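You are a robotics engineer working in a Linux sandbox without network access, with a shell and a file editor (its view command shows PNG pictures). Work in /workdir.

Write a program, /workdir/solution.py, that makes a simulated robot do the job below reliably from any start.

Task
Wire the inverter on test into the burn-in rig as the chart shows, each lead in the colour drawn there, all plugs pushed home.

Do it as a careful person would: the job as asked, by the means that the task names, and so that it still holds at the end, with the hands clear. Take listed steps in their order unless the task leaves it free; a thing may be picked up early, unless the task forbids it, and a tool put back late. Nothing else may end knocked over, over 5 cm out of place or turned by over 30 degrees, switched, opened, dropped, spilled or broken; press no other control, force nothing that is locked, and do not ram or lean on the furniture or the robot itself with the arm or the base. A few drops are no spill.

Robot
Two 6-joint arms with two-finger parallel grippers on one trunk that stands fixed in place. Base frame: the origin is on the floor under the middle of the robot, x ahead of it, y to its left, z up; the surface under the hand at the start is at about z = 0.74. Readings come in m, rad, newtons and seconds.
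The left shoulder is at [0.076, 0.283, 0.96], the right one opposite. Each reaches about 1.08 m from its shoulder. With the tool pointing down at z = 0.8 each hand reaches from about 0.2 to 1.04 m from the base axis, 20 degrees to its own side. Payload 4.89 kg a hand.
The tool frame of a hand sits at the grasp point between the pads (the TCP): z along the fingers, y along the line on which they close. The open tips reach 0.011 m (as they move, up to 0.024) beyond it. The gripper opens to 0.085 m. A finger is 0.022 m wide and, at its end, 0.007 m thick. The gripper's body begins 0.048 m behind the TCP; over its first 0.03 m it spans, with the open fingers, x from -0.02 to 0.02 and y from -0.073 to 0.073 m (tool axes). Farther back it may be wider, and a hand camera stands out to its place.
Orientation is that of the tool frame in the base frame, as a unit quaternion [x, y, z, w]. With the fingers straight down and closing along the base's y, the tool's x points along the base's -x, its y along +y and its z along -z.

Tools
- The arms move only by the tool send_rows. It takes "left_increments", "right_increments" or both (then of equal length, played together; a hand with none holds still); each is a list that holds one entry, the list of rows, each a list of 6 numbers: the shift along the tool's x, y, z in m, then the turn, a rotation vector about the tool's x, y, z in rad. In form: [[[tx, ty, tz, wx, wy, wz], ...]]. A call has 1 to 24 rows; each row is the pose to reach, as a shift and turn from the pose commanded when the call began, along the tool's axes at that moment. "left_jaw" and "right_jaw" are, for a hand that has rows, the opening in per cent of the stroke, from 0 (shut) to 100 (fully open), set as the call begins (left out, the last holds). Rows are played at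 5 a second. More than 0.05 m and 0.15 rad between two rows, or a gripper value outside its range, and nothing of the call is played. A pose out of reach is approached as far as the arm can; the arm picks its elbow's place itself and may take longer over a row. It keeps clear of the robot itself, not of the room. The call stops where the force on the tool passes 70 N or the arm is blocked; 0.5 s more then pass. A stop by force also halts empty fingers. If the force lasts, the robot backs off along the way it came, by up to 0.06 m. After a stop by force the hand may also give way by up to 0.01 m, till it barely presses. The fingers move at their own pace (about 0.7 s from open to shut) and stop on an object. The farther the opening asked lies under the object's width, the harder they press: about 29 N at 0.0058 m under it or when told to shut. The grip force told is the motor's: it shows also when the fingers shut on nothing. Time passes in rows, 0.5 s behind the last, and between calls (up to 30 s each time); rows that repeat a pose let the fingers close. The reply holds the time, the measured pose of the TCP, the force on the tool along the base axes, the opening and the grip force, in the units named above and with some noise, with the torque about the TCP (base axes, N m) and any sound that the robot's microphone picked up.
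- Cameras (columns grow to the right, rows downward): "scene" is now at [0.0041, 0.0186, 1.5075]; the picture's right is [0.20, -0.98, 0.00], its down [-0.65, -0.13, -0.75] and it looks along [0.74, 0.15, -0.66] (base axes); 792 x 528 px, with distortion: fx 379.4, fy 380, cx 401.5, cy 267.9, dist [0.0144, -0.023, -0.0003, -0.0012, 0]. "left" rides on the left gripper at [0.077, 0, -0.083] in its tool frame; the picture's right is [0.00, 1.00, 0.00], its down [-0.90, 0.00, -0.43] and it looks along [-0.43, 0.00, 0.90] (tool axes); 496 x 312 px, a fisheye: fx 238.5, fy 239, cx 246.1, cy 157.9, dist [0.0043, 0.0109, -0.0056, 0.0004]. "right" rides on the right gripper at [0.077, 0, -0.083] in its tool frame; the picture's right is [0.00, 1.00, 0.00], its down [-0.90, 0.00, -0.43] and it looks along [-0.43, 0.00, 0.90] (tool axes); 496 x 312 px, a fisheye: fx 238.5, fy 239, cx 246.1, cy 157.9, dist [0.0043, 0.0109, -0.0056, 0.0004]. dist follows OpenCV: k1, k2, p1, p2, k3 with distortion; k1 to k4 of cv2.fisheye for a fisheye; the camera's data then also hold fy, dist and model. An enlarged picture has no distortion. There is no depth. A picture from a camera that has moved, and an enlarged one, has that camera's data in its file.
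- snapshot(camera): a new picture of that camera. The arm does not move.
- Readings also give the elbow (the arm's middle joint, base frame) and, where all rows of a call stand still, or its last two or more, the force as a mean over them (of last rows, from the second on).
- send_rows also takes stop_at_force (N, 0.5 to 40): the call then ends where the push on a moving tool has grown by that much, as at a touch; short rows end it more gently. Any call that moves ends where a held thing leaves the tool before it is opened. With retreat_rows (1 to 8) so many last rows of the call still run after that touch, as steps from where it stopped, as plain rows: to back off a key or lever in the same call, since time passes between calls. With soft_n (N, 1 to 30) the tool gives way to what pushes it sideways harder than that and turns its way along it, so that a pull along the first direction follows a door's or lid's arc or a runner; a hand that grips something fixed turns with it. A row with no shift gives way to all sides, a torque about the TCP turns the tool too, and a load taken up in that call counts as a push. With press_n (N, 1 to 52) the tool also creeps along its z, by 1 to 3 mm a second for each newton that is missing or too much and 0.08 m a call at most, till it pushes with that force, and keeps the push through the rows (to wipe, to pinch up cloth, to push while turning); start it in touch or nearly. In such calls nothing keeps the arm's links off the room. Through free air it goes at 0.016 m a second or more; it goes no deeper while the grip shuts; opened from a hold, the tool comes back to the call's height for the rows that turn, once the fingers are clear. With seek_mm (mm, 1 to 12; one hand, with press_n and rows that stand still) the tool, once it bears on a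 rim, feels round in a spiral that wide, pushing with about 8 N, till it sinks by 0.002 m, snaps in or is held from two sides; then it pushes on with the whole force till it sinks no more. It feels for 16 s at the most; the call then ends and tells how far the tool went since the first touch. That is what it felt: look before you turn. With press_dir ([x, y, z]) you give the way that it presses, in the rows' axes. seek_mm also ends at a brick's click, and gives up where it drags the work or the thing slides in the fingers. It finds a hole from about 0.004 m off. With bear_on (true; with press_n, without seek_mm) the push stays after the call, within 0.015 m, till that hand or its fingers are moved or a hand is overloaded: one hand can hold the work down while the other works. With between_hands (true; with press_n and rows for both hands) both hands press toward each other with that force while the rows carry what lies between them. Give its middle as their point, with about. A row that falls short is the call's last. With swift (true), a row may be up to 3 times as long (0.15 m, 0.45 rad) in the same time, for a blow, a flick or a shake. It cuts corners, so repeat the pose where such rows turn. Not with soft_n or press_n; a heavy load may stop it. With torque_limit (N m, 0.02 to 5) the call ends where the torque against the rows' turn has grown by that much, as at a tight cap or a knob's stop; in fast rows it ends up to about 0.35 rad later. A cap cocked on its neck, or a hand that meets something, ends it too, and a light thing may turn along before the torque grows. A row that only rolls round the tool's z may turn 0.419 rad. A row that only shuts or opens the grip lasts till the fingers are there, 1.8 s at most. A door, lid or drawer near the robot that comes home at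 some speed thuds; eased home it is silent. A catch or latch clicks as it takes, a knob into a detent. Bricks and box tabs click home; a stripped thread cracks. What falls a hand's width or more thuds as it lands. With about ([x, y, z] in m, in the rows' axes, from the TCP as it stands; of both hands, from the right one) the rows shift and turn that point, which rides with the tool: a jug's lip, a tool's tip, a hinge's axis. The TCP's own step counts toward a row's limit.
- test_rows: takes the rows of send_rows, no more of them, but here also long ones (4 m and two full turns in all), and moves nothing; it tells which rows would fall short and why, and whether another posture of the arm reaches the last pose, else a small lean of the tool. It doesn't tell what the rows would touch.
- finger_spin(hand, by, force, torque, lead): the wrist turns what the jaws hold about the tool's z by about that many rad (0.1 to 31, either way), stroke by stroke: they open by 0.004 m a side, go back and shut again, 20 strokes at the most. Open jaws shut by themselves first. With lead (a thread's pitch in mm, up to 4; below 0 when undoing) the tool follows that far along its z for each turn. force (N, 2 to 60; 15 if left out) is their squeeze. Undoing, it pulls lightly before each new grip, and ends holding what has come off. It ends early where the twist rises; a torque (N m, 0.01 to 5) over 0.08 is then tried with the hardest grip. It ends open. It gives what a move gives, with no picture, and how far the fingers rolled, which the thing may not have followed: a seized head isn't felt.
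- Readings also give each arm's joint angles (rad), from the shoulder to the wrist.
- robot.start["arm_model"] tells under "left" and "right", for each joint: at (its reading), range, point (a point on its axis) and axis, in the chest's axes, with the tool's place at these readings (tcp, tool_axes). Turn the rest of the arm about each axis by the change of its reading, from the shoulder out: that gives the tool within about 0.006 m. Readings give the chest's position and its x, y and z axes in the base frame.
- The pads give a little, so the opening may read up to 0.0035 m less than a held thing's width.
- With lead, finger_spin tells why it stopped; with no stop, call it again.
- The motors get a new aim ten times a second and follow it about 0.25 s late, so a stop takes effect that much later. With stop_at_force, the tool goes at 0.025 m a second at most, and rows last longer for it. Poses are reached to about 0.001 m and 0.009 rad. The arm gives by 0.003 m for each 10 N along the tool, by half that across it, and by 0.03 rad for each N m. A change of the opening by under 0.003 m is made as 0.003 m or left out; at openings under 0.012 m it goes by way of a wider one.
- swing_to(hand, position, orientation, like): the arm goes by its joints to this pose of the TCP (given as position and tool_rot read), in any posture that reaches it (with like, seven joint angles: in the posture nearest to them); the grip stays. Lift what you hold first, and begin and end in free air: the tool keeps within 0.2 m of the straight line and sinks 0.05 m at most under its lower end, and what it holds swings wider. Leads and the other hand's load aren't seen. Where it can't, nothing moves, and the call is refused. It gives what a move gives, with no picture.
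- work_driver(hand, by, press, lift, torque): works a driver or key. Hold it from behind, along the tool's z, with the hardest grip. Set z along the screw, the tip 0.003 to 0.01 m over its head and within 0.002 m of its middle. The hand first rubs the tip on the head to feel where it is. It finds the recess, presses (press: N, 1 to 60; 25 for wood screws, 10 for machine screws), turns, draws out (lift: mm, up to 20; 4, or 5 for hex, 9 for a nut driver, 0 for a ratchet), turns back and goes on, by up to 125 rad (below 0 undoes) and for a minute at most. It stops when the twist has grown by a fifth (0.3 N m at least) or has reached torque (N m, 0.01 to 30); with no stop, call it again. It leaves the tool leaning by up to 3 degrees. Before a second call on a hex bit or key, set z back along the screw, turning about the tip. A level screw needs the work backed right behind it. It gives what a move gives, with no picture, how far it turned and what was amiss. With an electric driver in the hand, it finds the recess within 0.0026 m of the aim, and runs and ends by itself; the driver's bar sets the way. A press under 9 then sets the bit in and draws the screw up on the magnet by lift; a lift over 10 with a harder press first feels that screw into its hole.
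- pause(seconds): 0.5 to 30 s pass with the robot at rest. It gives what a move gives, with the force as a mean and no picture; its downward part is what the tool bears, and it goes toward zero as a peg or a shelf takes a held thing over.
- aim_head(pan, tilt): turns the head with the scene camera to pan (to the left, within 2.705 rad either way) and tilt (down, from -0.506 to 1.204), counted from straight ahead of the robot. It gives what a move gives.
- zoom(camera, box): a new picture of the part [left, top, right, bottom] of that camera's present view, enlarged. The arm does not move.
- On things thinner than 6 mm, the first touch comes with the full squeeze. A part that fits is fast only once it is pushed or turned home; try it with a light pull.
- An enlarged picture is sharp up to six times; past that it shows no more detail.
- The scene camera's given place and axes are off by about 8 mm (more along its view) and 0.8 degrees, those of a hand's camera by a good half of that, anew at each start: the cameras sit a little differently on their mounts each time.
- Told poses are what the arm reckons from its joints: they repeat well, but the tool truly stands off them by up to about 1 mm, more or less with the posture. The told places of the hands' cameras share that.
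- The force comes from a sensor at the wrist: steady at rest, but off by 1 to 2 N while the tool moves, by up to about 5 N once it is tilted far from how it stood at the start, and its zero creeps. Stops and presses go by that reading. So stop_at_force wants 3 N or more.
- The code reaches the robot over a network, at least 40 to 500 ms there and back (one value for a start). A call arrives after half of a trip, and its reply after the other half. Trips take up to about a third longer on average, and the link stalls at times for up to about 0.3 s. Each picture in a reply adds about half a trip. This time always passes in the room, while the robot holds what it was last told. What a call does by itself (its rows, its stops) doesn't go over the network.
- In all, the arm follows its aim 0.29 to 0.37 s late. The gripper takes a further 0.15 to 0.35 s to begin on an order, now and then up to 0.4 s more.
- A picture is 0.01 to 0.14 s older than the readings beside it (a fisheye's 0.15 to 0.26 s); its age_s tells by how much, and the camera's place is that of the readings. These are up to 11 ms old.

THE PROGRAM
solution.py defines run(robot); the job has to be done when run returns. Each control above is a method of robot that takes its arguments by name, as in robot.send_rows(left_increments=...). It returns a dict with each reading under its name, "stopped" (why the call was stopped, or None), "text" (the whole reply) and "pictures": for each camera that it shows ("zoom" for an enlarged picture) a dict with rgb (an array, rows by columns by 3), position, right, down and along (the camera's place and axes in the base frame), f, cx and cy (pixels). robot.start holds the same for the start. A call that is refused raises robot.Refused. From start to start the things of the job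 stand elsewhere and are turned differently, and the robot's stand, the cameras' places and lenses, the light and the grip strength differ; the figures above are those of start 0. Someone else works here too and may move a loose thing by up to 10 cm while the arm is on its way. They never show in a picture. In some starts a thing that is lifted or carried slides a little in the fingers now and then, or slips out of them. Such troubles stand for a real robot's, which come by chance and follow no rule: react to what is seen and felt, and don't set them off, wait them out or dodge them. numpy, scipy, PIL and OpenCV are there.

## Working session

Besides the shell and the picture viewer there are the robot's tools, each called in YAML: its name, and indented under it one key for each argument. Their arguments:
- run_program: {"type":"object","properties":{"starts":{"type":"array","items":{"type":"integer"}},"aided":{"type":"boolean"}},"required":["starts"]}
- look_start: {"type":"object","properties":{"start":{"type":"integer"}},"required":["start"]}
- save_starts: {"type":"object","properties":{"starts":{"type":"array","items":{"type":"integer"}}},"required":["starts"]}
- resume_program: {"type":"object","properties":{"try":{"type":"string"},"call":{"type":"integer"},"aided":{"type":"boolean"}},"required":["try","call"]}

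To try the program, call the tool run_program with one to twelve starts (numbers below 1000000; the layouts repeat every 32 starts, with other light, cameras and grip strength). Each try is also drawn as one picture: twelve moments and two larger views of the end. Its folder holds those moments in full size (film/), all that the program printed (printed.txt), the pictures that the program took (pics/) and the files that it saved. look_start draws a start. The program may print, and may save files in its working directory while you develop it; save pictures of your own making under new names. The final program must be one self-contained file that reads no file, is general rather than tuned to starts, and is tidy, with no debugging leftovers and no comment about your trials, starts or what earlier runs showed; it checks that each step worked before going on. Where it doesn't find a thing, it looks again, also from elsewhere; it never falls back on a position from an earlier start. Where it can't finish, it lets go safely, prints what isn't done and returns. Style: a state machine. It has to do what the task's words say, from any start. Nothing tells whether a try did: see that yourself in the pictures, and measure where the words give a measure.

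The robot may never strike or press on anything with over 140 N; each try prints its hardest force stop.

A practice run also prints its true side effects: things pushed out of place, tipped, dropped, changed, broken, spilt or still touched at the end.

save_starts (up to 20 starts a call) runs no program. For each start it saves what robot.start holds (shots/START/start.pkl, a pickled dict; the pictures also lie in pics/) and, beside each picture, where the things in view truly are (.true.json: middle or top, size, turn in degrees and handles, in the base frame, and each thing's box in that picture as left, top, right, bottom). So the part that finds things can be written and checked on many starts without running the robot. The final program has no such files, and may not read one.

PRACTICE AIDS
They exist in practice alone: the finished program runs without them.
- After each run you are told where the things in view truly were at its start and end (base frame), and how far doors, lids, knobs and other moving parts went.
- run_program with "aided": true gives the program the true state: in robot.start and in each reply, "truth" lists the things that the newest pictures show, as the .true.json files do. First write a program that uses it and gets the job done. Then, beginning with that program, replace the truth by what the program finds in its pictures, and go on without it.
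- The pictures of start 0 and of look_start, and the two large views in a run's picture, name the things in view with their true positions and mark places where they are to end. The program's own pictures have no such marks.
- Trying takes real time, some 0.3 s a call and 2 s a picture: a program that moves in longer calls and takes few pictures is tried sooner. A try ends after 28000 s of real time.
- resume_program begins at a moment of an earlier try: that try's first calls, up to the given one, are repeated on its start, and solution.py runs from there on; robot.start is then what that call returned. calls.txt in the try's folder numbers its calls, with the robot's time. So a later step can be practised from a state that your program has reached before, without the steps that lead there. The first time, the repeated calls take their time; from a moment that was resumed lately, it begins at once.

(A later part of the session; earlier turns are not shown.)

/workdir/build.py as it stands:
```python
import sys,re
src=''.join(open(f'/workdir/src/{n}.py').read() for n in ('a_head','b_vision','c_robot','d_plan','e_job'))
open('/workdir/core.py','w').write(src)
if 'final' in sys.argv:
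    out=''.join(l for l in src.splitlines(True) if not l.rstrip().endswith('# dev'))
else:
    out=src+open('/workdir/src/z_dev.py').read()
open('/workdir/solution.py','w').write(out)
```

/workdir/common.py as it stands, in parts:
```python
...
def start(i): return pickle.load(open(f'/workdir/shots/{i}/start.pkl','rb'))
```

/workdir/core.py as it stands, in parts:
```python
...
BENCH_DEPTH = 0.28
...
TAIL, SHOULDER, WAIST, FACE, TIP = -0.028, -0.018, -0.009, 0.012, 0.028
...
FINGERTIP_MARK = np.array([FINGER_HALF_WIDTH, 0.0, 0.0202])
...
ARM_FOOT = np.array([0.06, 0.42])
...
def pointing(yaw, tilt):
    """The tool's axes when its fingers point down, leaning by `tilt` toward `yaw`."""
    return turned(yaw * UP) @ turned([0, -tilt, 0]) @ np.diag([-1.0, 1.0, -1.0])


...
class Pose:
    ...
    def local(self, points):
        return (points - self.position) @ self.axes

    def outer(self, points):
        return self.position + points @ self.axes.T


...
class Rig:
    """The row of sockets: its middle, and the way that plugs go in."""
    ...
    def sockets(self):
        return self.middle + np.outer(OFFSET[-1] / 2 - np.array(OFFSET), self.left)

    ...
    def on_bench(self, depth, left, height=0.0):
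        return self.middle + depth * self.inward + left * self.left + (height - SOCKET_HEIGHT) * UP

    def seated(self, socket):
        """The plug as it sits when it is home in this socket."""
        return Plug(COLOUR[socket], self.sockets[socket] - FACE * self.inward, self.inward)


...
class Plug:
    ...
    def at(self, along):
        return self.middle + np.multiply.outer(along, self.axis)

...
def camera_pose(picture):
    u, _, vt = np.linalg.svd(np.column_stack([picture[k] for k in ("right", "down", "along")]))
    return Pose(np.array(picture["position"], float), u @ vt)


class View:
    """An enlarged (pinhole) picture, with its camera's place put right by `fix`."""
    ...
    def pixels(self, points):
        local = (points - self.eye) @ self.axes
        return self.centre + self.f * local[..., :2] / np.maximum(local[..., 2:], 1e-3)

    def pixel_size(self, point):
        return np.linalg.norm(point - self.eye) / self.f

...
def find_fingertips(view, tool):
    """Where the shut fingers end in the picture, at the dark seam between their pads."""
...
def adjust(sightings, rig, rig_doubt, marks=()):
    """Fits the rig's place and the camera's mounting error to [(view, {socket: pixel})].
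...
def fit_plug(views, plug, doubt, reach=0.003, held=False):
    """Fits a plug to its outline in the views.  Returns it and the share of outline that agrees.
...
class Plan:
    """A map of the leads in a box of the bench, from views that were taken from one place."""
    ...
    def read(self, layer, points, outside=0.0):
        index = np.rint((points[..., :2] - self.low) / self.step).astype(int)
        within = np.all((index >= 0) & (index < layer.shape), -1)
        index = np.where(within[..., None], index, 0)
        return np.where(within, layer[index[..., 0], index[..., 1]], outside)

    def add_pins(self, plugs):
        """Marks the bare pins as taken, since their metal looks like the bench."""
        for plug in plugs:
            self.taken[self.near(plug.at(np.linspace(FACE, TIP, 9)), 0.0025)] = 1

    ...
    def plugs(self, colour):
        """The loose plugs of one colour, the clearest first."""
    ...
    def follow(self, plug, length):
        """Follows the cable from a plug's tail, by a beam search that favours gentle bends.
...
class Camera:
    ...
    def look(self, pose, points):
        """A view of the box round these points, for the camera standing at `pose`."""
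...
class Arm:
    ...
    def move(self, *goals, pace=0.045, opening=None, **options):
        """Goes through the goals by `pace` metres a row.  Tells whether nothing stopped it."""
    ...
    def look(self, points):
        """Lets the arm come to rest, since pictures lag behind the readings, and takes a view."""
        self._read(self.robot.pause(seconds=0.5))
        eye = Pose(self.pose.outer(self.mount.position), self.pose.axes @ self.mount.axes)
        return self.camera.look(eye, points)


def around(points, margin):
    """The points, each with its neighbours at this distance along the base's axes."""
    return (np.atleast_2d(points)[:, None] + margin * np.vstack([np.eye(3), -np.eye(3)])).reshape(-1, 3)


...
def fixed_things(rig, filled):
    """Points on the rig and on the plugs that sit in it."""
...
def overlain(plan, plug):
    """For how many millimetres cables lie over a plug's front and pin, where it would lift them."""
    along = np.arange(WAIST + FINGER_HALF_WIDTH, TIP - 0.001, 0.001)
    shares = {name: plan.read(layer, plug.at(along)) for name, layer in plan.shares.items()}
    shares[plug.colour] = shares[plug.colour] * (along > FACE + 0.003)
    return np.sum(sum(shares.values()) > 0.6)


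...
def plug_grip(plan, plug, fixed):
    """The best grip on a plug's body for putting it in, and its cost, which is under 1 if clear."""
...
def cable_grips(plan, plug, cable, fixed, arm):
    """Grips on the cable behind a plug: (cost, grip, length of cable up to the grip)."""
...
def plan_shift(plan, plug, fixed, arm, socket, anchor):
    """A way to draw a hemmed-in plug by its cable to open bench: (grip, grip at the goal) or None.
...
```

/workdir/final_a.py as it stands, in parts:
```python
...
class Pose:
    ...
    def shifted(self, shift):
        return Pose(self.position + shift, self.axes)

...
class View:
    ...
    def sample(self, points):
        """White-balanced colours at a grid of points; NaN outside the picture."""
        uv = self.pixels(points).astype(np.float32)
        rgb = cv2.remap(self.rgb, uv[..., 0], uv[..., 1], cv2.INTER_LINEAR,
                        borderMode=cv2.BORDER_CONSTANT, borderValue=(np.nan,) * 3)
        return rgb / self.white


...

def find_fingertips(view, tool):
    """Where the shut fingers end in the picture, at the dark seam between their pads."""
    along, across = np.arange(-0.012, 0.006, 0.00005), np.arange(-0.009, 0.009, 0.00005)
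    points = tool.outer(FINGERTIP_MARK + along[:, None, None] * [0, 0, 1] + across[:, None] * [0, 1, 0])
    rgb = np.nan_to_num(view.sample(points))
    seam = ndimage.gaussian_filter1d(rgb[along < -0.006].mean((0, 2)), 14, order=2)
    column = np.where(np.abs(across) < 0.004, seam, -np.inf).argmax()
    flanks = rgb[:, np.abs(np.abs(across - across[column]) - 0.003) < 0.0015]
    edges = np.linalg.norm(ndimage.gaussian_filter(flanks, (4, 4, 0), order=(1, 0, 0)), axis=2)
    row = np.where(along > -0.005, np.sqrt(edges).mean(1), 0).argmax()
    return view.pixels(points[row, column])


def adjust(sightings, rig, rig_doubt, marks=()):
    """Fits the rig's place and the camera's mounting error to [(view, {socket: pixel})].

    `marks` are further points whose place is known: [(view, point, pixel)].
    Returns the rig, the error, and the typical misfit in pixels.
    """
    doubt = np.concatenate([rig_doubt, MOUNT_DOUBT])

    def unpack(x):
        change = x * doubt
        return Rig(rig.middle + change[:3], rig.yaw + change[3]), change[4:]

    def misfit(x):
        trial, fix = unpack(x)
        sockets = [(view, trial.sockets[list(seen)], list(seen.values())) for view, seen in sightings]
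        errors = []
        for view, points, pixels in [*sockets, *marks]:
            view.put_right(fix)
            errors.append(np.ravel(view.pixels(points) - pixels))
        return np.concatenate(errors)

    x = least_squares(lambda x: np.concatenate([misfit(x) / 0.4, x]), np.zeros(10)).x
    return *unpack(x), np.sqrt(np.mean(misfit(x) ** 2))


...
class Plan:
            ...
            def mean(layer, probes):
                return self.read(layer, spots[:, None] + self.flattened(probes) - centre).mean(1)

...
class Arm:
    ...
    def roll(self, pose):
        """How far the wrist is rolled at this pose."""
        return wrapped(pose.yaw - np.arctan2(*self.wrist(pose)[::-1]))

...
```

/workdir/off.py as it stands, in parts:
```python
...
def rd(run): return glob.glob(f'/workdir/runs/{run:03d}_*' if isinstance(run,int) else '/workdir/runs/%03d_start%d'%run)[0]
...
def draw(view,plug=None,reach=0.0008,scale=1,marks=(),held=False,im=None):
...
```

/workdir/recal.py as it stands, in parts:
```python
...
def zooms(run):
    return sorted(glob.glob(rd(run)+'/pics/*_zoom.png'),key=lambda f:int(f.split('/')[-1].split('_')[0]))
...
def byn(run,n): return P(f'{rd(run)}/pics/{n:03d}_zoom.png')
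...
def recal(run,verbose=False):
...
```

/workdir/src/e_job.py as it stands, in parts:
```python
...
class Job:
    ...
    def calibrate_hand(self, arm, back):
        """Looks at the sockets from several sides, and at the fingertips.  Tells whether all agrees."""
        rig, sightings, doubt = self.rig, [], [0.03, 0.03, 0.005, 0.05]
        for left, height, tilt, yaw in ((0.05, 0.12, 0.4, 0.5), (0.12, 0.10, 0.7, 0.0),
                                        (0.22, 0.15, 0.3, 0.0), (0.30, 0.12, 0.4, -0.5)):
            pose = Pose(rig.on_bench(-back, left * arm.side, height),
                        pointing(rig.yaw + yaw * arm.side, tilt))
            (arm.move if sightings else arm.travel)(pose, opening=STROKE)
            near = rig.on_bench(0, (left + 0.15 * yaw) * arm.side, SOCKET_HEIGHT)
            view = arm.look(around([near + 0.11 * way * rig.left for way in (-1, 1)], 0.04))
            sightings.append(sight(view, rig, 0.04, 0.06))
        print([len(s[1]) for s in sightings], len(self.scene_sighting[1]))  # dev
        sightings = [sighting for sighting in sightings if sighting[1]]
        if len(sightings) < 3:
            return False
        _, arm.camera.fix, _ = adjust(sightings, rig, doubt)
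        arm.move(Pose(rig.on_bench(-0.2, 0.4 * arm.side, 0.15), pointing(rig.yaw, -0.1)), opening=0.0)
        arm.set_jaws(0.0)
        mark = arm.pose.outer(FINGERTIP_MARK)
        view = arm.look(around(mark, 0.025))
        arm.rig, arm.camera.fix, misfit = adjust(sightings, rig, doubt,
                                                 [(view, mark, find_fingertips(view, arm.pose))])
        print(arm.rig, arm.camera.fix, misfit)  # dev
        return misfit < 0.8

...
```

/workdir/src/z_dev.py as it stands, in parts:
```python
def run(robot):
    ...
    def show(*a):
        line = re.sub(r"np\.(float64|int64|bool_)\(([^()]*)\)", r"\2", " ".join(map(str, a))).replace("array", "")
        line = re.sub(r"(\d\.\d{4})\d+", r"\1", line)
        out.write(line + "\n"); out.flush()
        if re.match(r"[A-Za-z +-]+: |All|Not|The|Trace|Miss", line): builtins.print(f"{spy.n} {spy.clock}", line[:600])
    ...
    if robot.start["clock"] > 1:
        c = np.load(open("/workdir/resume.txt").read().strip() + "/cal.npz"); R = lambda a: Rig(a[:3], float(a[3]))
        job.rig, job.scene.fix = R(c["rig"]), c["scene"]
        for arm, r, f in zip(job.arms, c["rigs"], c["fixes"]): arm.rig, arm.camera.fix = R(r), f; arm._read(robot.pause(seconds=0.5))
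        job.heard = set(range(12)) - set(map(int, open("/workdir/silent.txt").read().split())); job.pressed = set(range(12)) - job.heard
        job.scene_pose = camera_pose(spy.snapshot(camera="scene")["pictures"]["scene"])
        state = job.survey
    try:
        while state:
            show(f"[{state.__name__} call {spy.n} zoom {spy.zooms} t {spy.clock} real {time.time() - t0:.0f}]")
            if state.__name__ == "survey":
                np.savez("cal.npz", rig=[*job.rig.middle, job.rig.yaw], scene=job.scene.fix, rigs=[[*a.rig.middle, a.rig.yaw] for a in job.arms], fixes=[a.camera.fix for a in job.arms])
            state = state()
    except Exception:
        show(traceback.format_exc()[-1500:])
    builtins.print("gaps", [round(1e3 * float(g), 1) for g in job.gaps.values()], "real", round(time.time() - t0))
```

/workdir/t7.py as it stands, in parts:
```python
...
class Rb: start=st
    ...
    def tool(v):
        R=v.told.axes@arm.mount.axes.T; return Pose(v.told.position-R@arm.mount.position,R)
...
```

View /workdir/v/a.png

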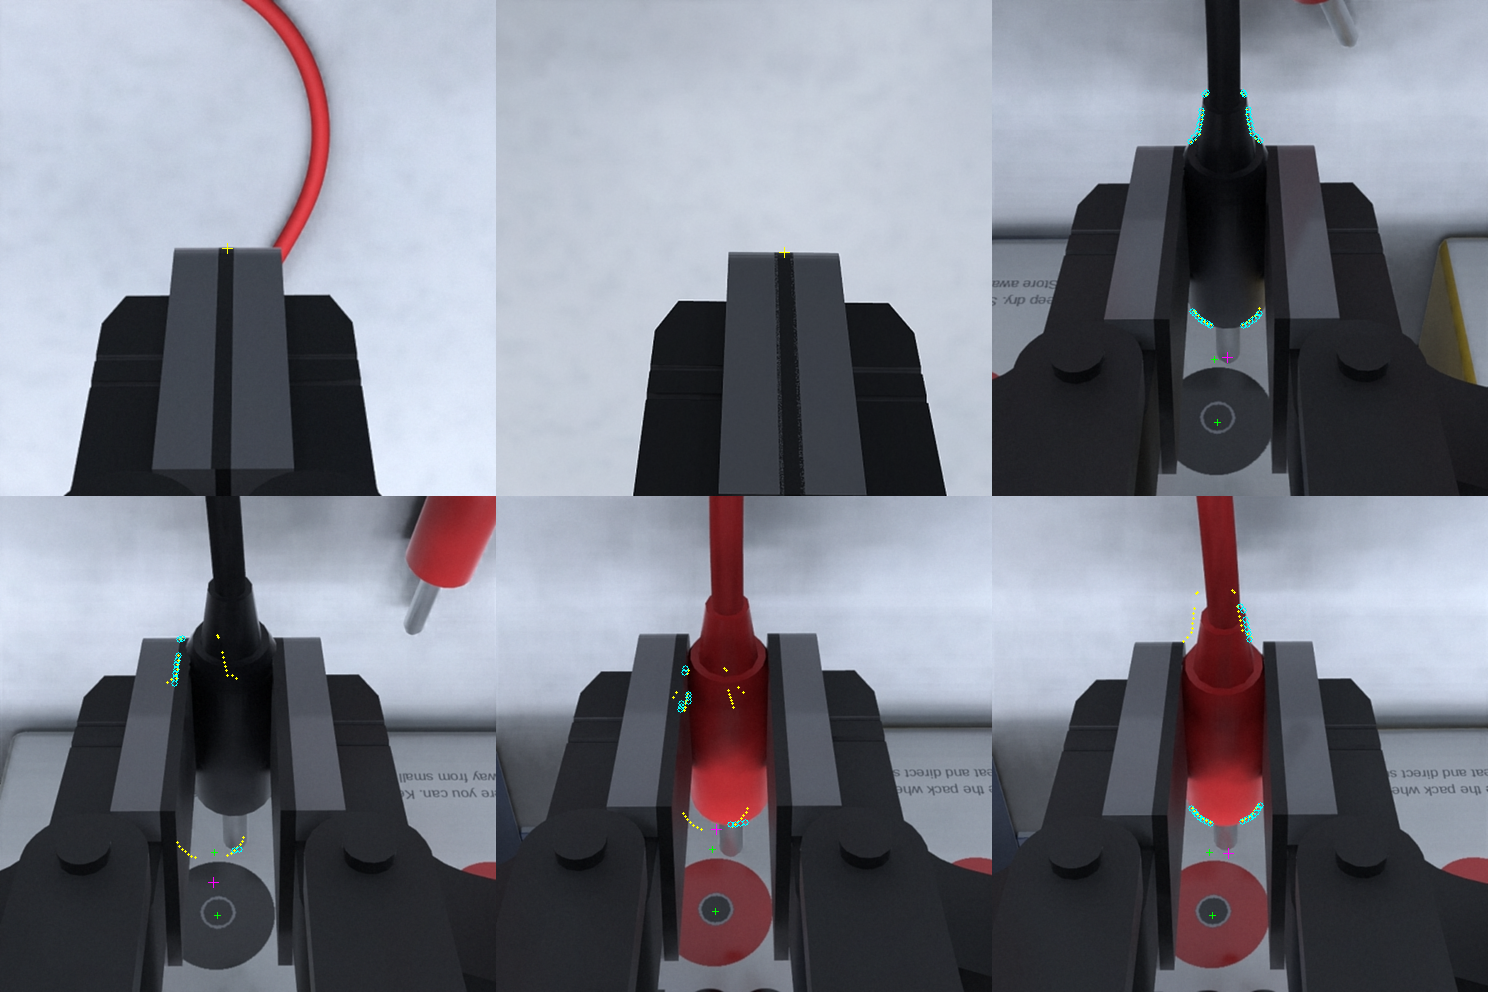

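```bash
cd /workdir && cat > t36.py <<'E'
from recal import *
import recal as R
run=(24,36); st4=pickle.load(open('/workdir/shots/4/start.pkl','rb'))
def mount(name):
    pose=Pose(np.array(st4[name+'_position']),Rotation.from_quat(st4[name+'_tool_rot']).as_matrix()); eye=camera_pose(json.load(open(rd(run)+f'/pics/000_{name}.json')))
    return Pose(pose.local(eye.position),pose.axes.T@eye.axes)
for n in ('left','right'): print(mount(n).position,R.mount(n).position,mount(n).axes.round(3).tolist())
rig,ss,out=recal(run); doubt=[0.03,0.03,0.005,0.05]; ims=[]; fx=[]
for a,(S,fix,m0,v) in enumerate(out):
    pose=Pose(rig.on_bench(-0.2,0.4*(1-2*a),0.15),pointing(rig.yaw,-0.1)); m=mount(('left','right')[a])
    print('eye planned',pose.outer(m.position),'told',v.told.position)
    pose=Pose(v.told.position-pose.axes@m.position,pose.axes)
    mark=pose.outer(FINGERTIP_MARK); px=find_fingertips(v,pose); print('expected',v.pixels(mark),'found',px, 'mm/px',v.pixel_size(mark)*1e3)
    r,f,mis=adjust(S,rig,doubt,[(v,mark,px)]); print(r,f,mis); fx.append((r,f))
    print('without mark',adjust(S,rig,doubt))
    for s in S: print(s[0].told.position)
for n,sock in ((135,4),(160,1),(184,3),(237,3)):
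    print(n, byn(run,n)['position'], fx[0][0].sockets[sock])
E
python t36.py; for r in 016_start4; do sed -n 1,8p runs/$r/log.txt; done; grep -h "^held" runs/021*/log.txt runs/017*/log.txt | awk '{gsub(/[\[\]]/," "); print $3}' | sort -n | awk '{a[NR]=$1} END{print NR, a[1],a[2],a[3],a[4],a[5],a[int(NR*.05)],a[int(NR/2)],a[int(NR*.95)],a[NR-4],a[NR-3],a[NR-2],a[NR-1],a[NR]}'; grep -h "^Rig" runs/021*/log.txt runs/017*/log.txt | awk '{print $NF}' | sort -n | tail -8
```

```text
[ 0.0694 -0.0191 -0.0948] [ 0.0775 -0.0003 -0.0829] [[-0.003, -0.901, -0.434], [1.0, -0.005, 0.002], [-0.004, -0.434, 0.901]]
[ 0.1288  0.0809 -0.0364] [ 0.0767  0.0005 -0.0827] [[-0.002, -0.903, -0.43], [1.0, -0.003, 0.001], [-0.002, -0.43, 0.903]]
eye planned [0.5172 0.3289 0.9932] told [0.5084 0.349  0.9818]
expected [368.6786 127.835 ] found [398.5557 142.9739] mm/px 0.111398056738254
Rig(middle=array([ 0.785 , -0.0483,  0.7798]), yaw=np.float64(0.0034232667924875416)) [ 0.0026  0.0009 -0.0012  0.0038  0.0039 -0.0033] 0.3290819733423029
without mark (Rig(middle=array([ 0.7837, -0.0467,  0.7815]), yaw=np.float64(-0.004221898056781453)), array([ 0.0071,  0.0028, -0.0024,  0.0056, -0.0062,  0.001 ]), np.float64(0.1311568958180018))
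[ 0.5804 -0.0508  0.9082]
[0.5549 0.0671 0.856 ]
[0.5695 0.1682 0.9486]
[0.5771 0.2963 0.9094]
eye planned [ 0.4516 -0.371   0.9411] told [ 0.5076 -0.4528  0.9816]
expected [-711.5859 1075.9266] found [-883.0883 1262.1496] mm/px 0.13008895103957613
Rig(middle=array([ 0.7874, -0.0413,  0.7674]), yaw=np.float64(-0.031359976044492754)) [ 0.0137 -0.0117  0.0114 -0.0096 -0.0376  0.004 ] 1.1139188715708201
without mark (Rig(middle=array([ 0.7825, -0.0471,  0.7793]), yaw=np.float64(-0.0054996846747580146)), array([-0.    , -0.0011,  0.0036, -0.0041, -0.0099, -0.0095]), np.float64(0.1427605955749896))
[ 0.5755 -0.0531  0.9068]
[ 0.5523 -0.1722  0.8557]
[ 0.5672 -0.2725  0.9483]
[ 0.5733 -0.4009  0.9075]
135 [0.6271, 0.0135, 0.8629] [0.7848 0.0112 0.7798]
160 [0.6278, 0.2273, 0.862] [0.7841 0.2242 0.7798]
184 [0.628, 0.0878, 0.8618] [0.7846 0.0852 0.7798]
237 [0.6284, 0.0882, 0.8624] [0.7846 0.0852 0.7798]
[locate_rig call 0 zoom 0 t 0 real 0]
[calibrate call 5 zoom 1 t 7.7 real 9]
[4, 4, 4, 4] 12
Rig(middle=([ 0.7815, -0.049 ,  0.7815]), yaw=-0.0017) [-0.0035  0.0066  0.0199 -0.0002  0.0019 -0.004 ] 0.1837
[4, 5, 5, 3] 12
Rig(middle=([ 0.7834, -0.0484,  0.781 ]), yaw=0.0004) [ 0.002  -0.0012 -0.0012  0.0053  0.0016 -0.0022] 0.1554
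[survey call 39 zoom 11 t 65.8 real 88]
filled {}
294 -0.8 -0.8 -0.8 -0.7 -0.6 -0.5 -0. 0.4 0.6 0.6 0.6 0.7 0.7
0.2763
0.2793
0.2834
0.3023
0.3214
0.3898
0.4119
0.4601
```

```bash
cd /workdir && python - <<'E'
def sub(f,a,b):
    s=open(f).read(); assert s.count(a)==1,(f,a,s.count(a)); open(f,'w').write(s.replace(a,b))
sub('src/z_dev.py','        while state:\n','        stop = int(open("/workdir/stop.txt").read())\n        while state and spy.n < stop:\n')
sub('src/e_job.py','''        view = arm.look(around(mark, 0.025))
''','''        view = arm.look(around(mark, 0.025))
        print("mark", view.pixels(mark), find_fingertips(view, arm.pose), view.pixel_size(mark), arm.camera.fix, arm.pose.position, Rotation.from_matrix(arm.pose.axes).as_quat().round(5).tolist())  # dev
''')
E
echo 140 > stop.txt; python build.py
```

```text
(no output)
```

run_program:
  starts: [36]

```text
start 36: the program ran to its end; ended at 298 s after 143 calls; force stops 0; side effects: rig red shunt lead b is still touched; picture: runs/025_start36/film.png
truly, at the start (base frame, m): red test lead middle [0.619, 0.316, 0.743]; red banana plug middle [0.733, 0.327, 0.746], turned -101.0 degrees; red banana plug middle [0.721, 0.264, 0.746], turned -101.0 degrees; black test lead middle [0.547, 0.102, 0.744]; black banana plug middle [0.651, 0.148, 0.746], turned -86.0 degrees; black banana plug middle [0.661, 0.086, 0.746], turned -82.0 degrees; red test lead middle [0.587, 0.023, 0.744]; red banana plug middle [0.706, 0.04, 0.746], turned -94.0 degrees; red banana plug middle [0.686, -0.02, 0.746], turned -94.0 degrees; brown test lead middle [0.511, -0.162, 0.745]; brown banana plug middle [0.624, -0.122, 0.746], turned -86.0 degrees; brown banana plug middle [0.617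, -0.187, 0.746], turned -84.0 degrees; blue test lead middle [0.643, -0.102, 0.743]; blue banana plug middle [0.756, -0.122, 0.746], turned -116.0 degrees; blue banana plug middle [0.728, -0.179, 0.746], turned -116.0 degrees; green test lead middle [0.557, -0.249, 0.744]
truly, at the end (base frame, m): red test lead middle [0.619, 0.316, 0.743]; red banana plug middle [0.733, 0.327, 0.746], turned -101.0 degrees; red banana plug middle [0.721, 0.264, 0.746], turned -101.0 degrees; black test lead middle [0.549, 0.122, 0.744]; black banana plug middle [0.653, 0.152, 0.746], turned -89.0 degrees; black banana plug middle [0.665, 0.081, 0.746], turned -101.0 degrees; red test lead middle [0.591, 0.047, 0.744]; red banana plug middle [0.704, 0.042, 0.746], turned -109.0 degrees; red banana plug middle [0.686, -0.021, 0.746], turned -105.0 degrees; brown test lead middle [0.579, -0.229, 0.745]; brown banana plug middle [0.619, -0.114, 0.746], turned -44.0 degrees; brown banana plug middle [0.641, -0.16, 0.746], turned -16.0 degrees; blue test lead middle [0.643, -0.102, 0.743]; blue banana plug middle [0.756, -0.122, 0.746], turned -116.0 degrees; blue banana plug middle [0.728, -0.179, 0.746], turned -116.0 degrees; green test lead middle [0.669, -0.284, 0.761]
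54 83.3 supply -: the plug has turned in the fingers
70 140.9 inverter DC-: the fingers came down on something
gaps [0.7, 0.3] real 481
```

```bash
cd /workdir && grep -v "drive\|^\[\|links\|loose" runs/025_start36/log.txt | cut -c1-230
```

```text
mark [188.0918 242.4584] [181.0386 250.2097] 0.0001 [ 0.0072  0.0029 -0.0024  0.0054 -0.0062  0.0013] [0.578  0.3489 0.8923] [0.003, 0.9986, -0.001, -0.0519]
Rig(middle=([ 0.7834, -0.0463,  0.781 ]), yaw=-0.0057) [ 0.0082  0.002  -0.0019  0.0041 -0.0088  0.002 ] 0.1703
mark [260.4729 271.3003] [286.1542 252.0409] 0.0001 [ 0.0005 -0.0004  0.0036 -0.003  -0.0103 -0.0101] [ 0.5762 -0.4516  0.8925] [0.004, 0.9986, 0.001, -0.0519]
Rig(middle=([ 0.7814, -0.0482,  0.7816]), yaw=0.0019) [-0.0031  0.0016  0.0024 -0.0013 -0.0024 -0.0135] 0.2836
filled {}
== 1 left [0.6509 0.1499 0.7453] 4 [(5.0, 0), (4.7, 2), (3.7, 3), (3.6, 5), (3.3, 1), (3.4, 4), (5.7, 6), (5.3, 9), (4.5, 7), (4.4, 10), (3.3, 8), (3.3, 11)]
inspect [0.6532 0.1521 0.745 ] Grip(point=([0.6442, 0.1516, 0.745 ]), yaw=0.0607, tilt=0.25, opening=0.022) 0.0 backing 0.0
hover [-0.0001  0.0006 -0.0009] 0.0 0.53 raised [ 0.0004  0.0005 -0.0023] 0.082 0.6
touch [-0.0002 -0.0002  0.0006] True
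held [0.3 0.2 0.3] [-0.007  0.002] 0.06 | slid [ 5.2  0.4 18.6] [-0.009  0.28 ] 0.21
supply -: the plug has turned in the fingers
filled {}
== 4 left [0.6648 0.0822 0.7453] -12 [(4.9, 0), (4.6, 2), (3.5, 3), (3.5, 5), (3.1, 1), (3.1, 4), (5.6, 6), (5.2, 9), (4.4, 7), (4.3, 10), (3.3, 8), (3.2, 11)]
inspect [0.6667 0.0843 0.745 ] Grip(point=([0.6583, 0.0876, 0.745 ]), yaw=-0.2106, tilt=0.25, opening=0.018) 0.14 backing 0.0
hover [0.0002 0.0008 0.0002] 0.004 0.52 raised [ 0.0006  0.0006 -0.0012] 0.139 0.55
touch [ 0.0008 -0.0004  0.0093] True
inverter DC-: the fingers came down on something
filled {}
== 11 right [ 0.6692 -0.2842  0.7453] -4 [(4.9, 0), (4.6, 2), (3.5, 3), (3.5, 5), (3.1, 1), (3.1, 4), (5.6, 6), (5.2, 9), (4.4, 7), (4.3, 10), (3.2, 8), (3.2, 11)]
inspect [ 0.6695 -0.2847  0.7456] Grip(point=([ 0.6605, -0.2842,  0.7456]), yaw=-0.0609, tilt=0.25, opening=0.022) 0.0 backing 0.0
hover [-0.0002 -0.      0.0006] 0.002 0.94 raised [-0.0002 -0.      0.0007] 0.005 0.93
touch [ 0.0004  0.0002 -0.0005] True
held [ 0.1  0.4 -0.2] [ 0.007 -0.008] 0.94 | slid [ 0.1  0.4 -0.3] [ 0.007 -0.012] 0.94
enter 0.0087 [-6.  -0.2  0. ] False
filled {11: 0.5}
== 8 right [ 0.6913 -0.1991  0.7453] 21 [(4.6, 0), (4.2, 2), (3.1, 3), (3.1, 5), (2.7, 1), (2.8, 4), (4.6, 6), (4.6, 9), (3.6, 7), (3.7, 10), (-0.8, 8)]
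inspect [ 0.6909 -0.1994  0.7456] Grip(point=([ 0.6825, -0.2025,  0.7456]), yaw=0.3554, tilt=0.25, opening=0.022) 0.0 backing 0.03
hover [-0.0002  0.      0.0005] -0.002 0.85 raised [-0.0003 -0.      0.0011] -0.044 0.93
touch [ 0.0001 -0.0001 -0.0001] True
held [ 0.4  0.7 -0.5] [ 0.005 -0.022] 0.94 | slid [ 0.2  0.7 -0.7] [ 0.005 -0.033] 0.91
enter 0.0079 [-4.6 -0.1  1.6] False
filled {8: 0.7, 11: 0.3}
== 5 right [ 0.685  -0.0203  0.7453] -15 [(4.3, 0), (4.0, 2), (2.9, 3), (2.9, 5), (2.5, 1), (2.5, 4), (3.8, 6), (3.8, 9), (3.2, 7), (3.2, 10)]
inspect [ 0.685  -0.0213  0.7456] Grip(point=([ 0.6763, -0.019 ,  0.7456]), yaw=-0.2651, tilt=0.25, opening=0.022) 0.0 backing 0.0
hover [-0.0001 -0.      0.0002] 0.001 0.94 raised [-0.0001 -0.      0.0002] 0.002 0.94
touch [ 0.0001  0.0005 -0.0003] True
```

```bash
cd /workdir && python - <<'E'
s=open('src/b_vision.py').read()
a=s.index('def find_fingertips'); b=s.index('def adjust(')
s=s[:a]+'''def find_fingertips(view, tool):
    """Where the shut fingers end in the picture, at the dark seam between their pads, or None."""
    step = 0.00005
    along, across = np.arange(-0.017, 0.01, step), np.arange(-0.018, 0.018, step)
    points = tool.outer(FINGERTIP_MARK + along[:, None, None] * [0, 0, 1] + across[:, None] * [0, 1, 0])
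    rgb = np.nan_to_num(view.sample(points))
    shade = ndimage.gaussian_filter1d(rgb[along < -0.011].mean((0, 2)), 10)
    left, right = (np.roll(shade, round(aside / step)) for aside in (0.0022, -0.0022))
    seam = (np.minimum(left, right) - shade) * (np.maximum(left, right) < 0.75) * (np.abs(across) < 0.012)
    near = np.abs(across - across[seam.argmax()]) < 0.001
    column = np.where(near, ndimage.gaussian_filter1d(shade, 10, order=2), -np.inf).argmax()
    flanks = rgb[:, np.abs(np.abs(across - across[column]) - 0.003) < 0.0015]
    edges = np.linalg.norm(ndimage.gaussian_filter(flanks, (4, 4, 0), order=(1, 0, 0)), axis=2)
    row = np.where(along > -0.01, np.sqrt(edges).mean(1), 0).argmax()
    if DEBUG is not None: DEBUG.append((seam.max(), seam.max() / (shade[column] + seam.max()), left[column], across[column], along[row]))  # dev
    return view.pixels(points[row, column]) if seam.max() > 0.3 * shade[column] else None


DEBUG = None  # dev
'''+s[b:]
open('src/b_vision.py','w').write(s)
E
python build.py; cat > ev_tip.py <<'E'
from recal import *
from multiprocessing import Pool
import importlib.util
spec=importlib.util.spec_from_file_location('old','/workdir/final_a.py'); old=importlib.util.module_from_spec(spec); sys_=__import__('sys'); sys_.modules['old']=old; spec.loader.exec_module(old)
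def one(d):
    run=(int(d.split('/')[-1][:3]),int(d.split('start')[-1])); res=[]
    rig,ss,out=recal(run); rng=np.random.default_rng(0)
    for a,(S,fix,m0,v) in enumerate(out):
        axes=pointing(rig.yaw,-0.1); pose=Pose(v.told.position-axes@np.array([0.077,0,-0.083]),axes)
        core.DEBUG=[]; px=find_fingertips(v,pose); info=core.DEBUG[0]; po=old.find_fingertips(v,pose)
        centred_=pose.shifted(axes@[0,info[3],info[4]]); worst=0
        for _ in range(12):
            q=find_fingertips(v,centred_.shifted(axes@[0,rng.uniform(-.010,.010),rng.uniform(-.007,.007)]))
            worst=max(worst,99 if q is None or px is None else np.linalg.norm(q-px))
        res.append((run,a,np.array(info),99 if px is None else np.linalg.norm(px-po),worst))
    return res
if __name__=='__main__':
    ds=sorted(d for d in glob.glob('/workdir/runs/*') if d.split('/')[-1][:3] in ('016','017','021','024'))
    res=sum(Pool().map(one,ds),[]); I=np.array([r[2] for r in res]); print(len(res))
    print(np.percentile(I,[0,5,50,95,100],axis=0))
    for r in res:
        if r[3]>1.2 or r[4]>2: print(r)
E
time python ev_tip.py
```

```text
80
[[ 0.114   0.4984  0.2325 -0.003  -0.0029]
 [ 0.1662  0.5116  0.3129 -0.0014 -0.0015]
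 [ 0.2142  0.5373  0.4039  0.0004  0.0007]
 [ 0.2791  0.5558  0.5134  0.0024  0.0027]
 [ 0.3195  0.565   0.5889  0.0042  0.0039]]
((21, 22), 0, array([ 0.1839,  0.5357,  0.3432, -0.0008, -0.0025]), np.float64(45.293005549173024), np.float64(0.94846799262573))
((21, 23), 1, array([ 0.1902,  0.5201,  0.3659, -0.0002, -0.0011]), np.float64(0.48050969421808204), np.float64(97.11810002644718))
((21, 24), 1, array([0.2365, 0.5434, 0.4352, 0.0042, 0.0027]), np.float64(1.4778993445000956), np.float64(0.696434123057536))
((21, 25), 1, array([0.1921, 0.528 , 0.3638, 0.0005, 0.0001]), np.float64(0.5072954749898151), np.float64(96.29181011221539))
((24, 35), 0, array([ 0.114 ,  0.4988,  0.2325,  0.001 , -0.0009]), np.float64(45.498412169650074), np.float64(0.6749894344485768))
((24, 38), 0, array([ 0.1879,  0.5374,  0.3497,  0.0012, -0.0029]), np.float64(52.58751168084477), np.float64(0.5524005481459975))
real	0m48.540s
user	1m26.639s
sys	0m4.280s
```

```bash
cd /workdir && cat > zl.py <<'E'
import sys
from recal import *
run=tuple(map(int,sys.argv[1].split(':'))); sc=float(sys.argv[2]); ims=[]
for k in sys.argv[3:]:
    k,*c=k.split('/'); im=byn(run,int(k))['rgb']
    if c: x0,y0,x1,y1=map(int,c[0].split(',')); im=im[y0:y1,x0:x1]
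    im=cv2.resize(im,None,fx=sc,fy=sc,interpolation=cv2.INTER_AREA); cv2.putText(im,k,(3,14),0,0.5,(255,255,0),1); ims.append(im)
show(ims)
E
python - <<'E'
from recal import *
for run in ((24,35),(24,34)):
    print(run,' '.join(f.split('/')[-1][:-9]+('s' if (z:=json.load(open(f[:-4]+'.json'))['position'][2])>1.3 else 'M' if z>1.05 else 'i' if z>0.97 else 'h') for f in zooms(run)[-(75 if run[1]==35 else 24):]))
E
tail -45 runs/024_start34/calls.txt | tr '\n' ';' | cut -c1-1400
```

```text
(24, 35) 331s 332s 333s 336i 339h 346h 362s 363s 364s 367i 370h 377h 388s 389s 390s 393i 396M 407s 408s 409s 412i 415M 425s 426s 427s 430i 433M 443s 444s 445s 448i 451M 461s 462s 463s 466i 469M 479s 480s 481s 484i 487M 497s 498s 499s 502i 505M 515s 516s 517s 520i 523M 532s 533s 534s 538i 541M 550s 551s 552s 555i 559M 568s 569s 570s 573i 576M 586s 587s 588s 591i 594M 604s 605s 606s
(24, 34) 335s 338i 341h 348h 361s 362s 363s 366i 369M 380s 381s 382s 385i 388h 394h 411s 412s 413s 416i 419h 426h 441s 442s 443s
349 615.2 s send_rows;350 616.3 s send_rows;351 619.2 s send_rows;352 620.5 s send_rows;353 621.8 s send_rows;354 623.1 s send_rows;355 624.4 s send_rows;356 625.7 s send_rows;357 627.0 s send_rows;358 628.3 s send_rows;359 629.4 s send_rows;360 631.5 s send_rows;361 633.0 s send_rows;362 636.9 s send_rows;363 637.0 s zoom;364 637.2 s zoom;365 637.3 s zoom;366 641.9 s send_rows;367 643.0 s pause;368 643.1 s zoom;369 647.3 s send_rows;370 648.4 s pause;371 648.5 s zoom;372 651.7 s send_rows;373 653.4 s send_rows;374 654.7 s send_rows;375 667.0 s send_rows;376 668.1 s pause;377 668.3 s zoom;378 669.9 s send_rows;379 671.0 s send_rows;380 672.1 s send_rows;381 675.4 s send_rows;382 676.7 s send_rows;383 678.0 s send_rows;384 679.2 s send_rows;385 680.5 s send_rows;386 681.8 s send_rows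;387 683.0 s send_rows;388 685.3 s send_rows;389 687.0 s send_rows;390 689.7 s send_rows;391 689.8 s zoom;392 690.0 s zoom;393 690.1 s zoom;
```

```bash
cd /workdir && cat > ev_tip2.py <<'E'
from ev_tip import *
ims=[]
for run,a in (((21,22),0),((24,35),0),((24,38),0),((21,23),1),((21,25),1)):
    rig,ss,out=recal(run); v=out[a][3]; axes=pointing(rig.yaw,-0.1); pose=Pose(v.told.position-axes@np.array([0.077,0,-0.083]),axes)
    im=v.rgb.astype(np.uint8).copy()
    for px,c in ((find_fingertips(v,pose),(255,255,0)),(old.find_fingertips(v,pose),(255,0,0)),(v.pixels(pose.outer(FINGERTIP_MARK)),(0,255,0))): cv2.drawMarker(im,tuple(np.rint(px).astype(int)),c,0,14,2)
    cv2.putText(im,str(run),(3,14),0,0.5,(255,0,0),1); ims.append(cv2.resize(im,None,fx=.7,fy=.7,interpolation=cv2.INTER_AREA))
show(ims,1800)
E
python ev_tip2.py; sed -n 3,6p runs/021_start22/log.txt
```

```text
[4, 4, 4, 3] 12
Rig(middle=([0.8323, 0.1008, 0.7823]), yaw=-0.0007) [-0.0017  0.0017 -0.0026 -0.0183  0.0019  0.0035] 0.1306
[4, 4, 5, 3] 12
Rig(middle=([0.8324, 0.1017, 0.7824]), yaw=0.0038) [ 0.0008  0.0001  0.0038  0.0045  0.006  -0.001 ] 0.0883
```

View /workdir/v/a.png

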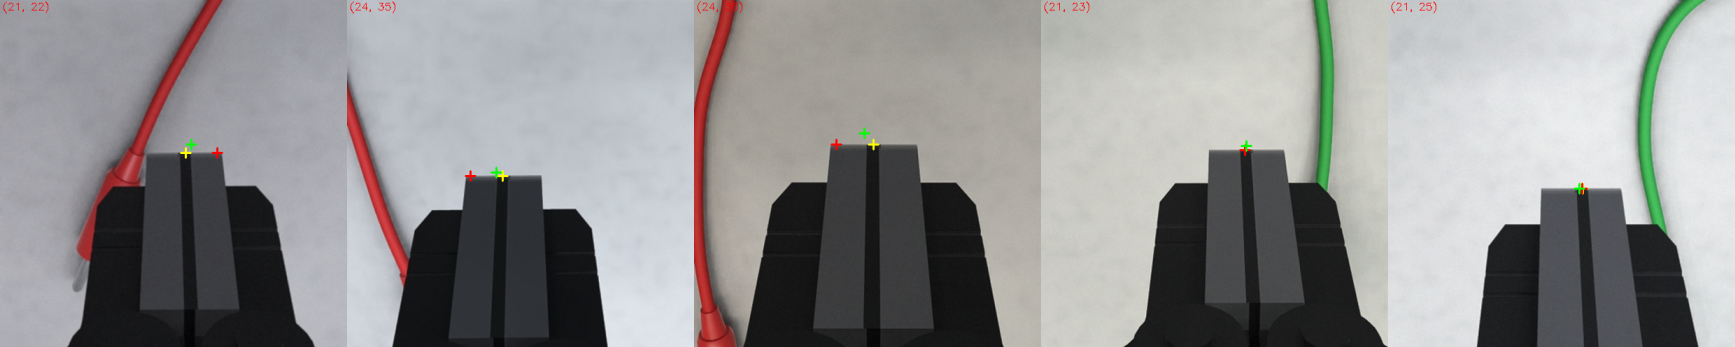

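```bash
cd /workdir && python - <<'E'
def sub(f,a,b):
    s=open(f).read(); assert s.count(a)==1,(f,a,s.count(a)); open(f,'w').write(s.replace(a,b))
sub('src/b_vision.py','rgb[along < -0.011].mean((0, 2)), 10)','np.median(rgb[along < -0.011].mean(2), axis=0), 10)')
sub('src/e_job.py','''        arm.move(Pose(rig.on_bench(-0.2, 0.4 * arm.side, 0.15), pointing(rig.yaw, -0.1)), opening=0.0)
''','''        spot = rig.on_bench(-0.09 - back, 0.4 * arm.side, 0.15)
        arm.move(Pose(spot, pointing(rig.yaw, -0.1)), opening=0.0)
''')
sub('src/e_job.py','''        arm.rig, arm.camera.fix, misfit = adjust(sightings, rig, doubt,
                                                 [(view, mark, find_fingertips(view, arm.pose))])
''','''        if (pixel := find_fingertips(view, arm.pose)) is None:
            return False
        arm.rig, arm.camera.fix, misfit = adjust(sightings, rig, doubt, [(view, mark, pixel)])
''')
E
python build.py; python ev_tip.py | cut -c1-150; sed -i '/DEBUG/d' src/b_vision.py; python - <<'E'
import re
s=open('/workdir/src/b_vision.py').read(); s=re.sub(r'\n{4,}','\n\n\n',s); open('/workdir/src/b_vision.py','w').write(s)
E
python build.py; python zl.py 24:35 0.8 388 393 396 412 415 594
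```

```text
80
[[ 0.1139  0.4987  0.2324 -0.003  -0.0029]
 [ 0.1663  0.5109  0.3128 -0.0014 -0.0015]
 [ 0.2144  0.5369  0.404   0.0004  0.0007]
 [ 0.2793  0.5555  0.5132  0.0024  0.0027]
 [ 0.3194  0.5642  0.5889  0.0042  0.0039]]
((17, 9), 0, array([ 0.2621,  0.5369,  0.4882, -0.003 , -0.0001]), np.float64(0.5348771394024615), 99)
((21, 22), 0, array([ 0.1843,  0.5368,  0.3433, -0.0008, -0.0025]), np.float64(45.293005549173024), np.float64(0.94846799262573))
((21, 24), 1, array([0.2364, 0.5435, 0.435 , 0.0042, 0.0027]), np.float64(1.4778993445000956), np.float64(0.696434123057536))
((24, 35), 0, array([ 0.1139,  0.4988,  0.2324,  0.001 , -0.0009]), np.float64(45.498412169650074), np.float64(0.6749894344485768))
((24, 38), 0, array([ 0.1878,  0.5368,  0.3498,  0.0012, -0.0029]), np.float64(52.58751168084477), np.float64(0.5524005481459975))
((24, 54), 1, array([0.2299, 0.5291, 0.4372, 0.0008, 0.0019]), np.float64(6.330899889524029e-12), np.float64(152.7035412273288))/workdir/core.py:312: RuntimeWarning: invalid value encountered in scalar divide
  if DEBUG is not None: DEBUG.append((seam.max(), seam.max() / (shade[column] + seam.max()), left[column], across[column], along[row]))  # dev
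```

View /workdir/v/a.png

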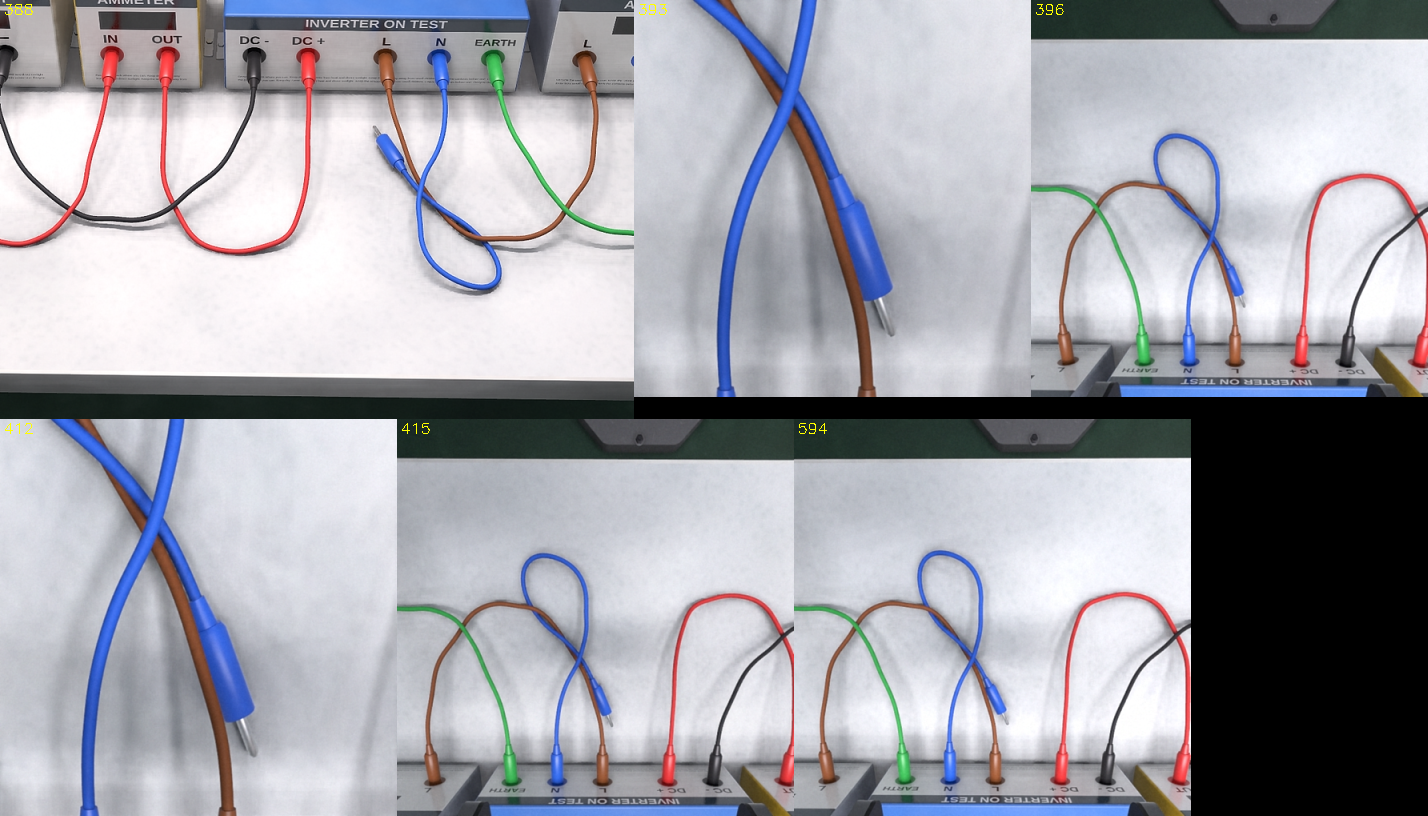

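```bash
cd /workdir && cat >> recal.py <<'E'
def fullcal(run):
    rig,ss,out=recal(run); doubt=[0.03,0.03,0.005,0.05]; rigs=[];fixes=[]
    for a,(S,fix,m0,v) in enumerate(out):
        axes=pointing(rig.yaw,-0.1); pose=Pose(v.told.position-axes@np.array([0.077,0,-0.083]),axes)
        r,f,_=adjust([s for s in S if s[1]],rig,doubt,[(v,pose.outer(FINGERTIP_MARK),find_fingertips(v,pose))]); rigs.append(r); fixes.append(f)
    R=Rig(np.mean([r.middle for r in rigs],0),np.mean([r.yaw for r in rigs])); _,sf,_=adjust([ss],R,[1e-5]*4)
    return R,sf,rigs,fixes
class FakeArm(Arm):
    def __init__(s,a): s.side=1-2*a; s.foot=ARM_FOOT*[1,s.side]
E
cat > t35.py <<'E'
from recal import *
run=(24,35); R,sf,rigs,fixes=fullcal(run); rig=rigs[1]; arm=FakeArm(1); filled=set(range(12))-{10}; fixed=fixed_things(rig,filled); ims=[]
v=View(byn(run,393),fixes[1]); spot=np.array([0.70,-0.103,0.746]); plan=Plan([v],rig,spot-0.055,spot+0.055,0.0005); plug=plan.plugs('blue')[0]; plug,_=fit_plug([v],plug,[0.002,0.002,0.0002,0.1,0.005]); plan.add_pins([plug]); print(plug,plug_grip(plan,plug,fixed),overlain(plan,plug))
for n in (396,594):
    v=View(byn(run,n),fixes[1]); spot=rig.on_bench(-BENCH_DEPTH/2,(plug.middle-rig.middle)@rig.left); plan=Plan([v],rig,spot-0.17,spot+0.17,0.001)
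    p=min(plan.plugs('blue'),key=lambda q:np.linalg.norm(q.middle-plug.middle)); p,_=fit_plug([v],p,[0.002,0.002,0.0002,0.1,0.005]); plan.add_pins([p])
    sh=plan_shift(plan,p,fixed,arm,rig.sockets[10],rig.seated(7).at(TAIL))
    paths,_,sc=plan.follow(p,0.15)[-1]; cable=paths[sc.argmax()]
    print([(round(c,1),round(l,3)) for c,g,l in cable_grips(plan,p,cable,fixed,arm)])
    im=draw(v,scale=1.6,marks=list(cable))
    for g,c in zip(sh,((255,0,0),(255,0,255))): cv2.circle(im,tuple(np.rint(v.pixels(g.point)*1.6).astype(int)),9,c,2)
    ims.append(im)
show(ims)
E
python t35.py; tail -22 runs/024_start35/calls.txt | tr '\n' ';'
```

```text
Plug(colour='blue', middle=array([ 0.7115, -0.1008,  0.746 ]), axis=array([ 0.9281,  0.3723, -0.0002])) (Grip(point=array([ 0.7031, -0.1041,  0.746 ]), yaw=np.float64(0.38144864206123064), tilt=0.25, opening=0.022), np.float64(7.6)) 0
shift plan 2.55 Grip(point=array([ 0.6287, -0.1178,  0.746 ]), yaw=np.float64(-0.03890344529526081), tilt=0.0, opening=0.018) Grip(point=array([ 0.5987, -0.0978,  0.746 ]), yaw=np.float64(-0.03890344529526081), tilt=0.0, opening=0.018)
[(np.float64(15.3), 0.01), (np.float64(18.8), 0.02), (np.float64(13.3), 0.03), (np.float64(13.9), 0.03), (np.float64(9.4), 0.04), (np.float64(10.0), 0.04), (np.float64(1.8), 0.05), (np.float64(2.3), 0.05), (np.float64(0.9), 0.06), (np.float64(1.5), 0.06), (np.float64(1.1), 0.07), (np.float64(1.7), 0.07), (np.float64(1.2), 0.08), (np.float64(1.8), 0.08), (np.float64(1.4), 0.09), (np.float64(1.8), 0.1), (np.float64(1.8), 0.11), (np.float64(2.1), 0.11), (np.float64(2.0), 0.12), (np.float64(2.2), 0.12), (np.float64(2.2), 0.13), (np.float64(2.3), 0.13)]
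shift plan 2.39 Grip(point=array([ 0.6389, -0.1162,  0.746 ]), yaw=np.float64(-0.14942178859604605), tilt=0.0, opening=0.018) Grip(point=array([ 0.6089, -0.0962,  0.746 ]), yaw=np.float64(-0.14942178859604605), tilt=0.0, opening=0.018)
[(np.float64(15.8), 0.01), (np.float64(18.4), 0.02), (np.float64(11.5), 0.03), (np.float64(12.0), 0.03), (np.float64(6.0), 0.04), (np.float64(6.6), 0.04), (np.float64(0.8), 0.05), (np.float64(1.3), 0.05), (np.float64(0.9), 0.06), (np.float64(1.5), 0.06), (np.float64(1.1), 0.07), (np.float64(1.7), 0.07), (np.float64(1.2), 0.08), (np.float64(1.8), 0.08), (np.float64(1.4), 0.09), (np.float64(1.6), 0.1), (np.float64(1.8), 0.11), (np.float64(2.0), 0.12), (np.float64(2.2), 0.12), (np.float64(2.2), 0.13), (np.float64(2.3), 0.13)]
529 1139.2 s send_rows;530 1166.3 s send_rows;531 1166.4 s zoom;532 1166.6 s zoom;533 1166.8 s zoom;534 1171.3 s send_rows;535 1172.5 s pause;536 1172.6 s zoom;537 1174.4 s send_rows;538 1175.5 s pause;539 1175.6 s zoom;540 1178.6 s send_rows;541 1181.7 s send_rows;542 1183.6 s send_rows;543 1185.4 s send_rows;544 1188.0 s send_rows;545 1189.7 s send_rows;546 1191.0 s send_rows;547 1218.1 s send_rows;548 1218.2 s zoom;549 1218.3 s zoom;550 1218.5 s zoom;
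```

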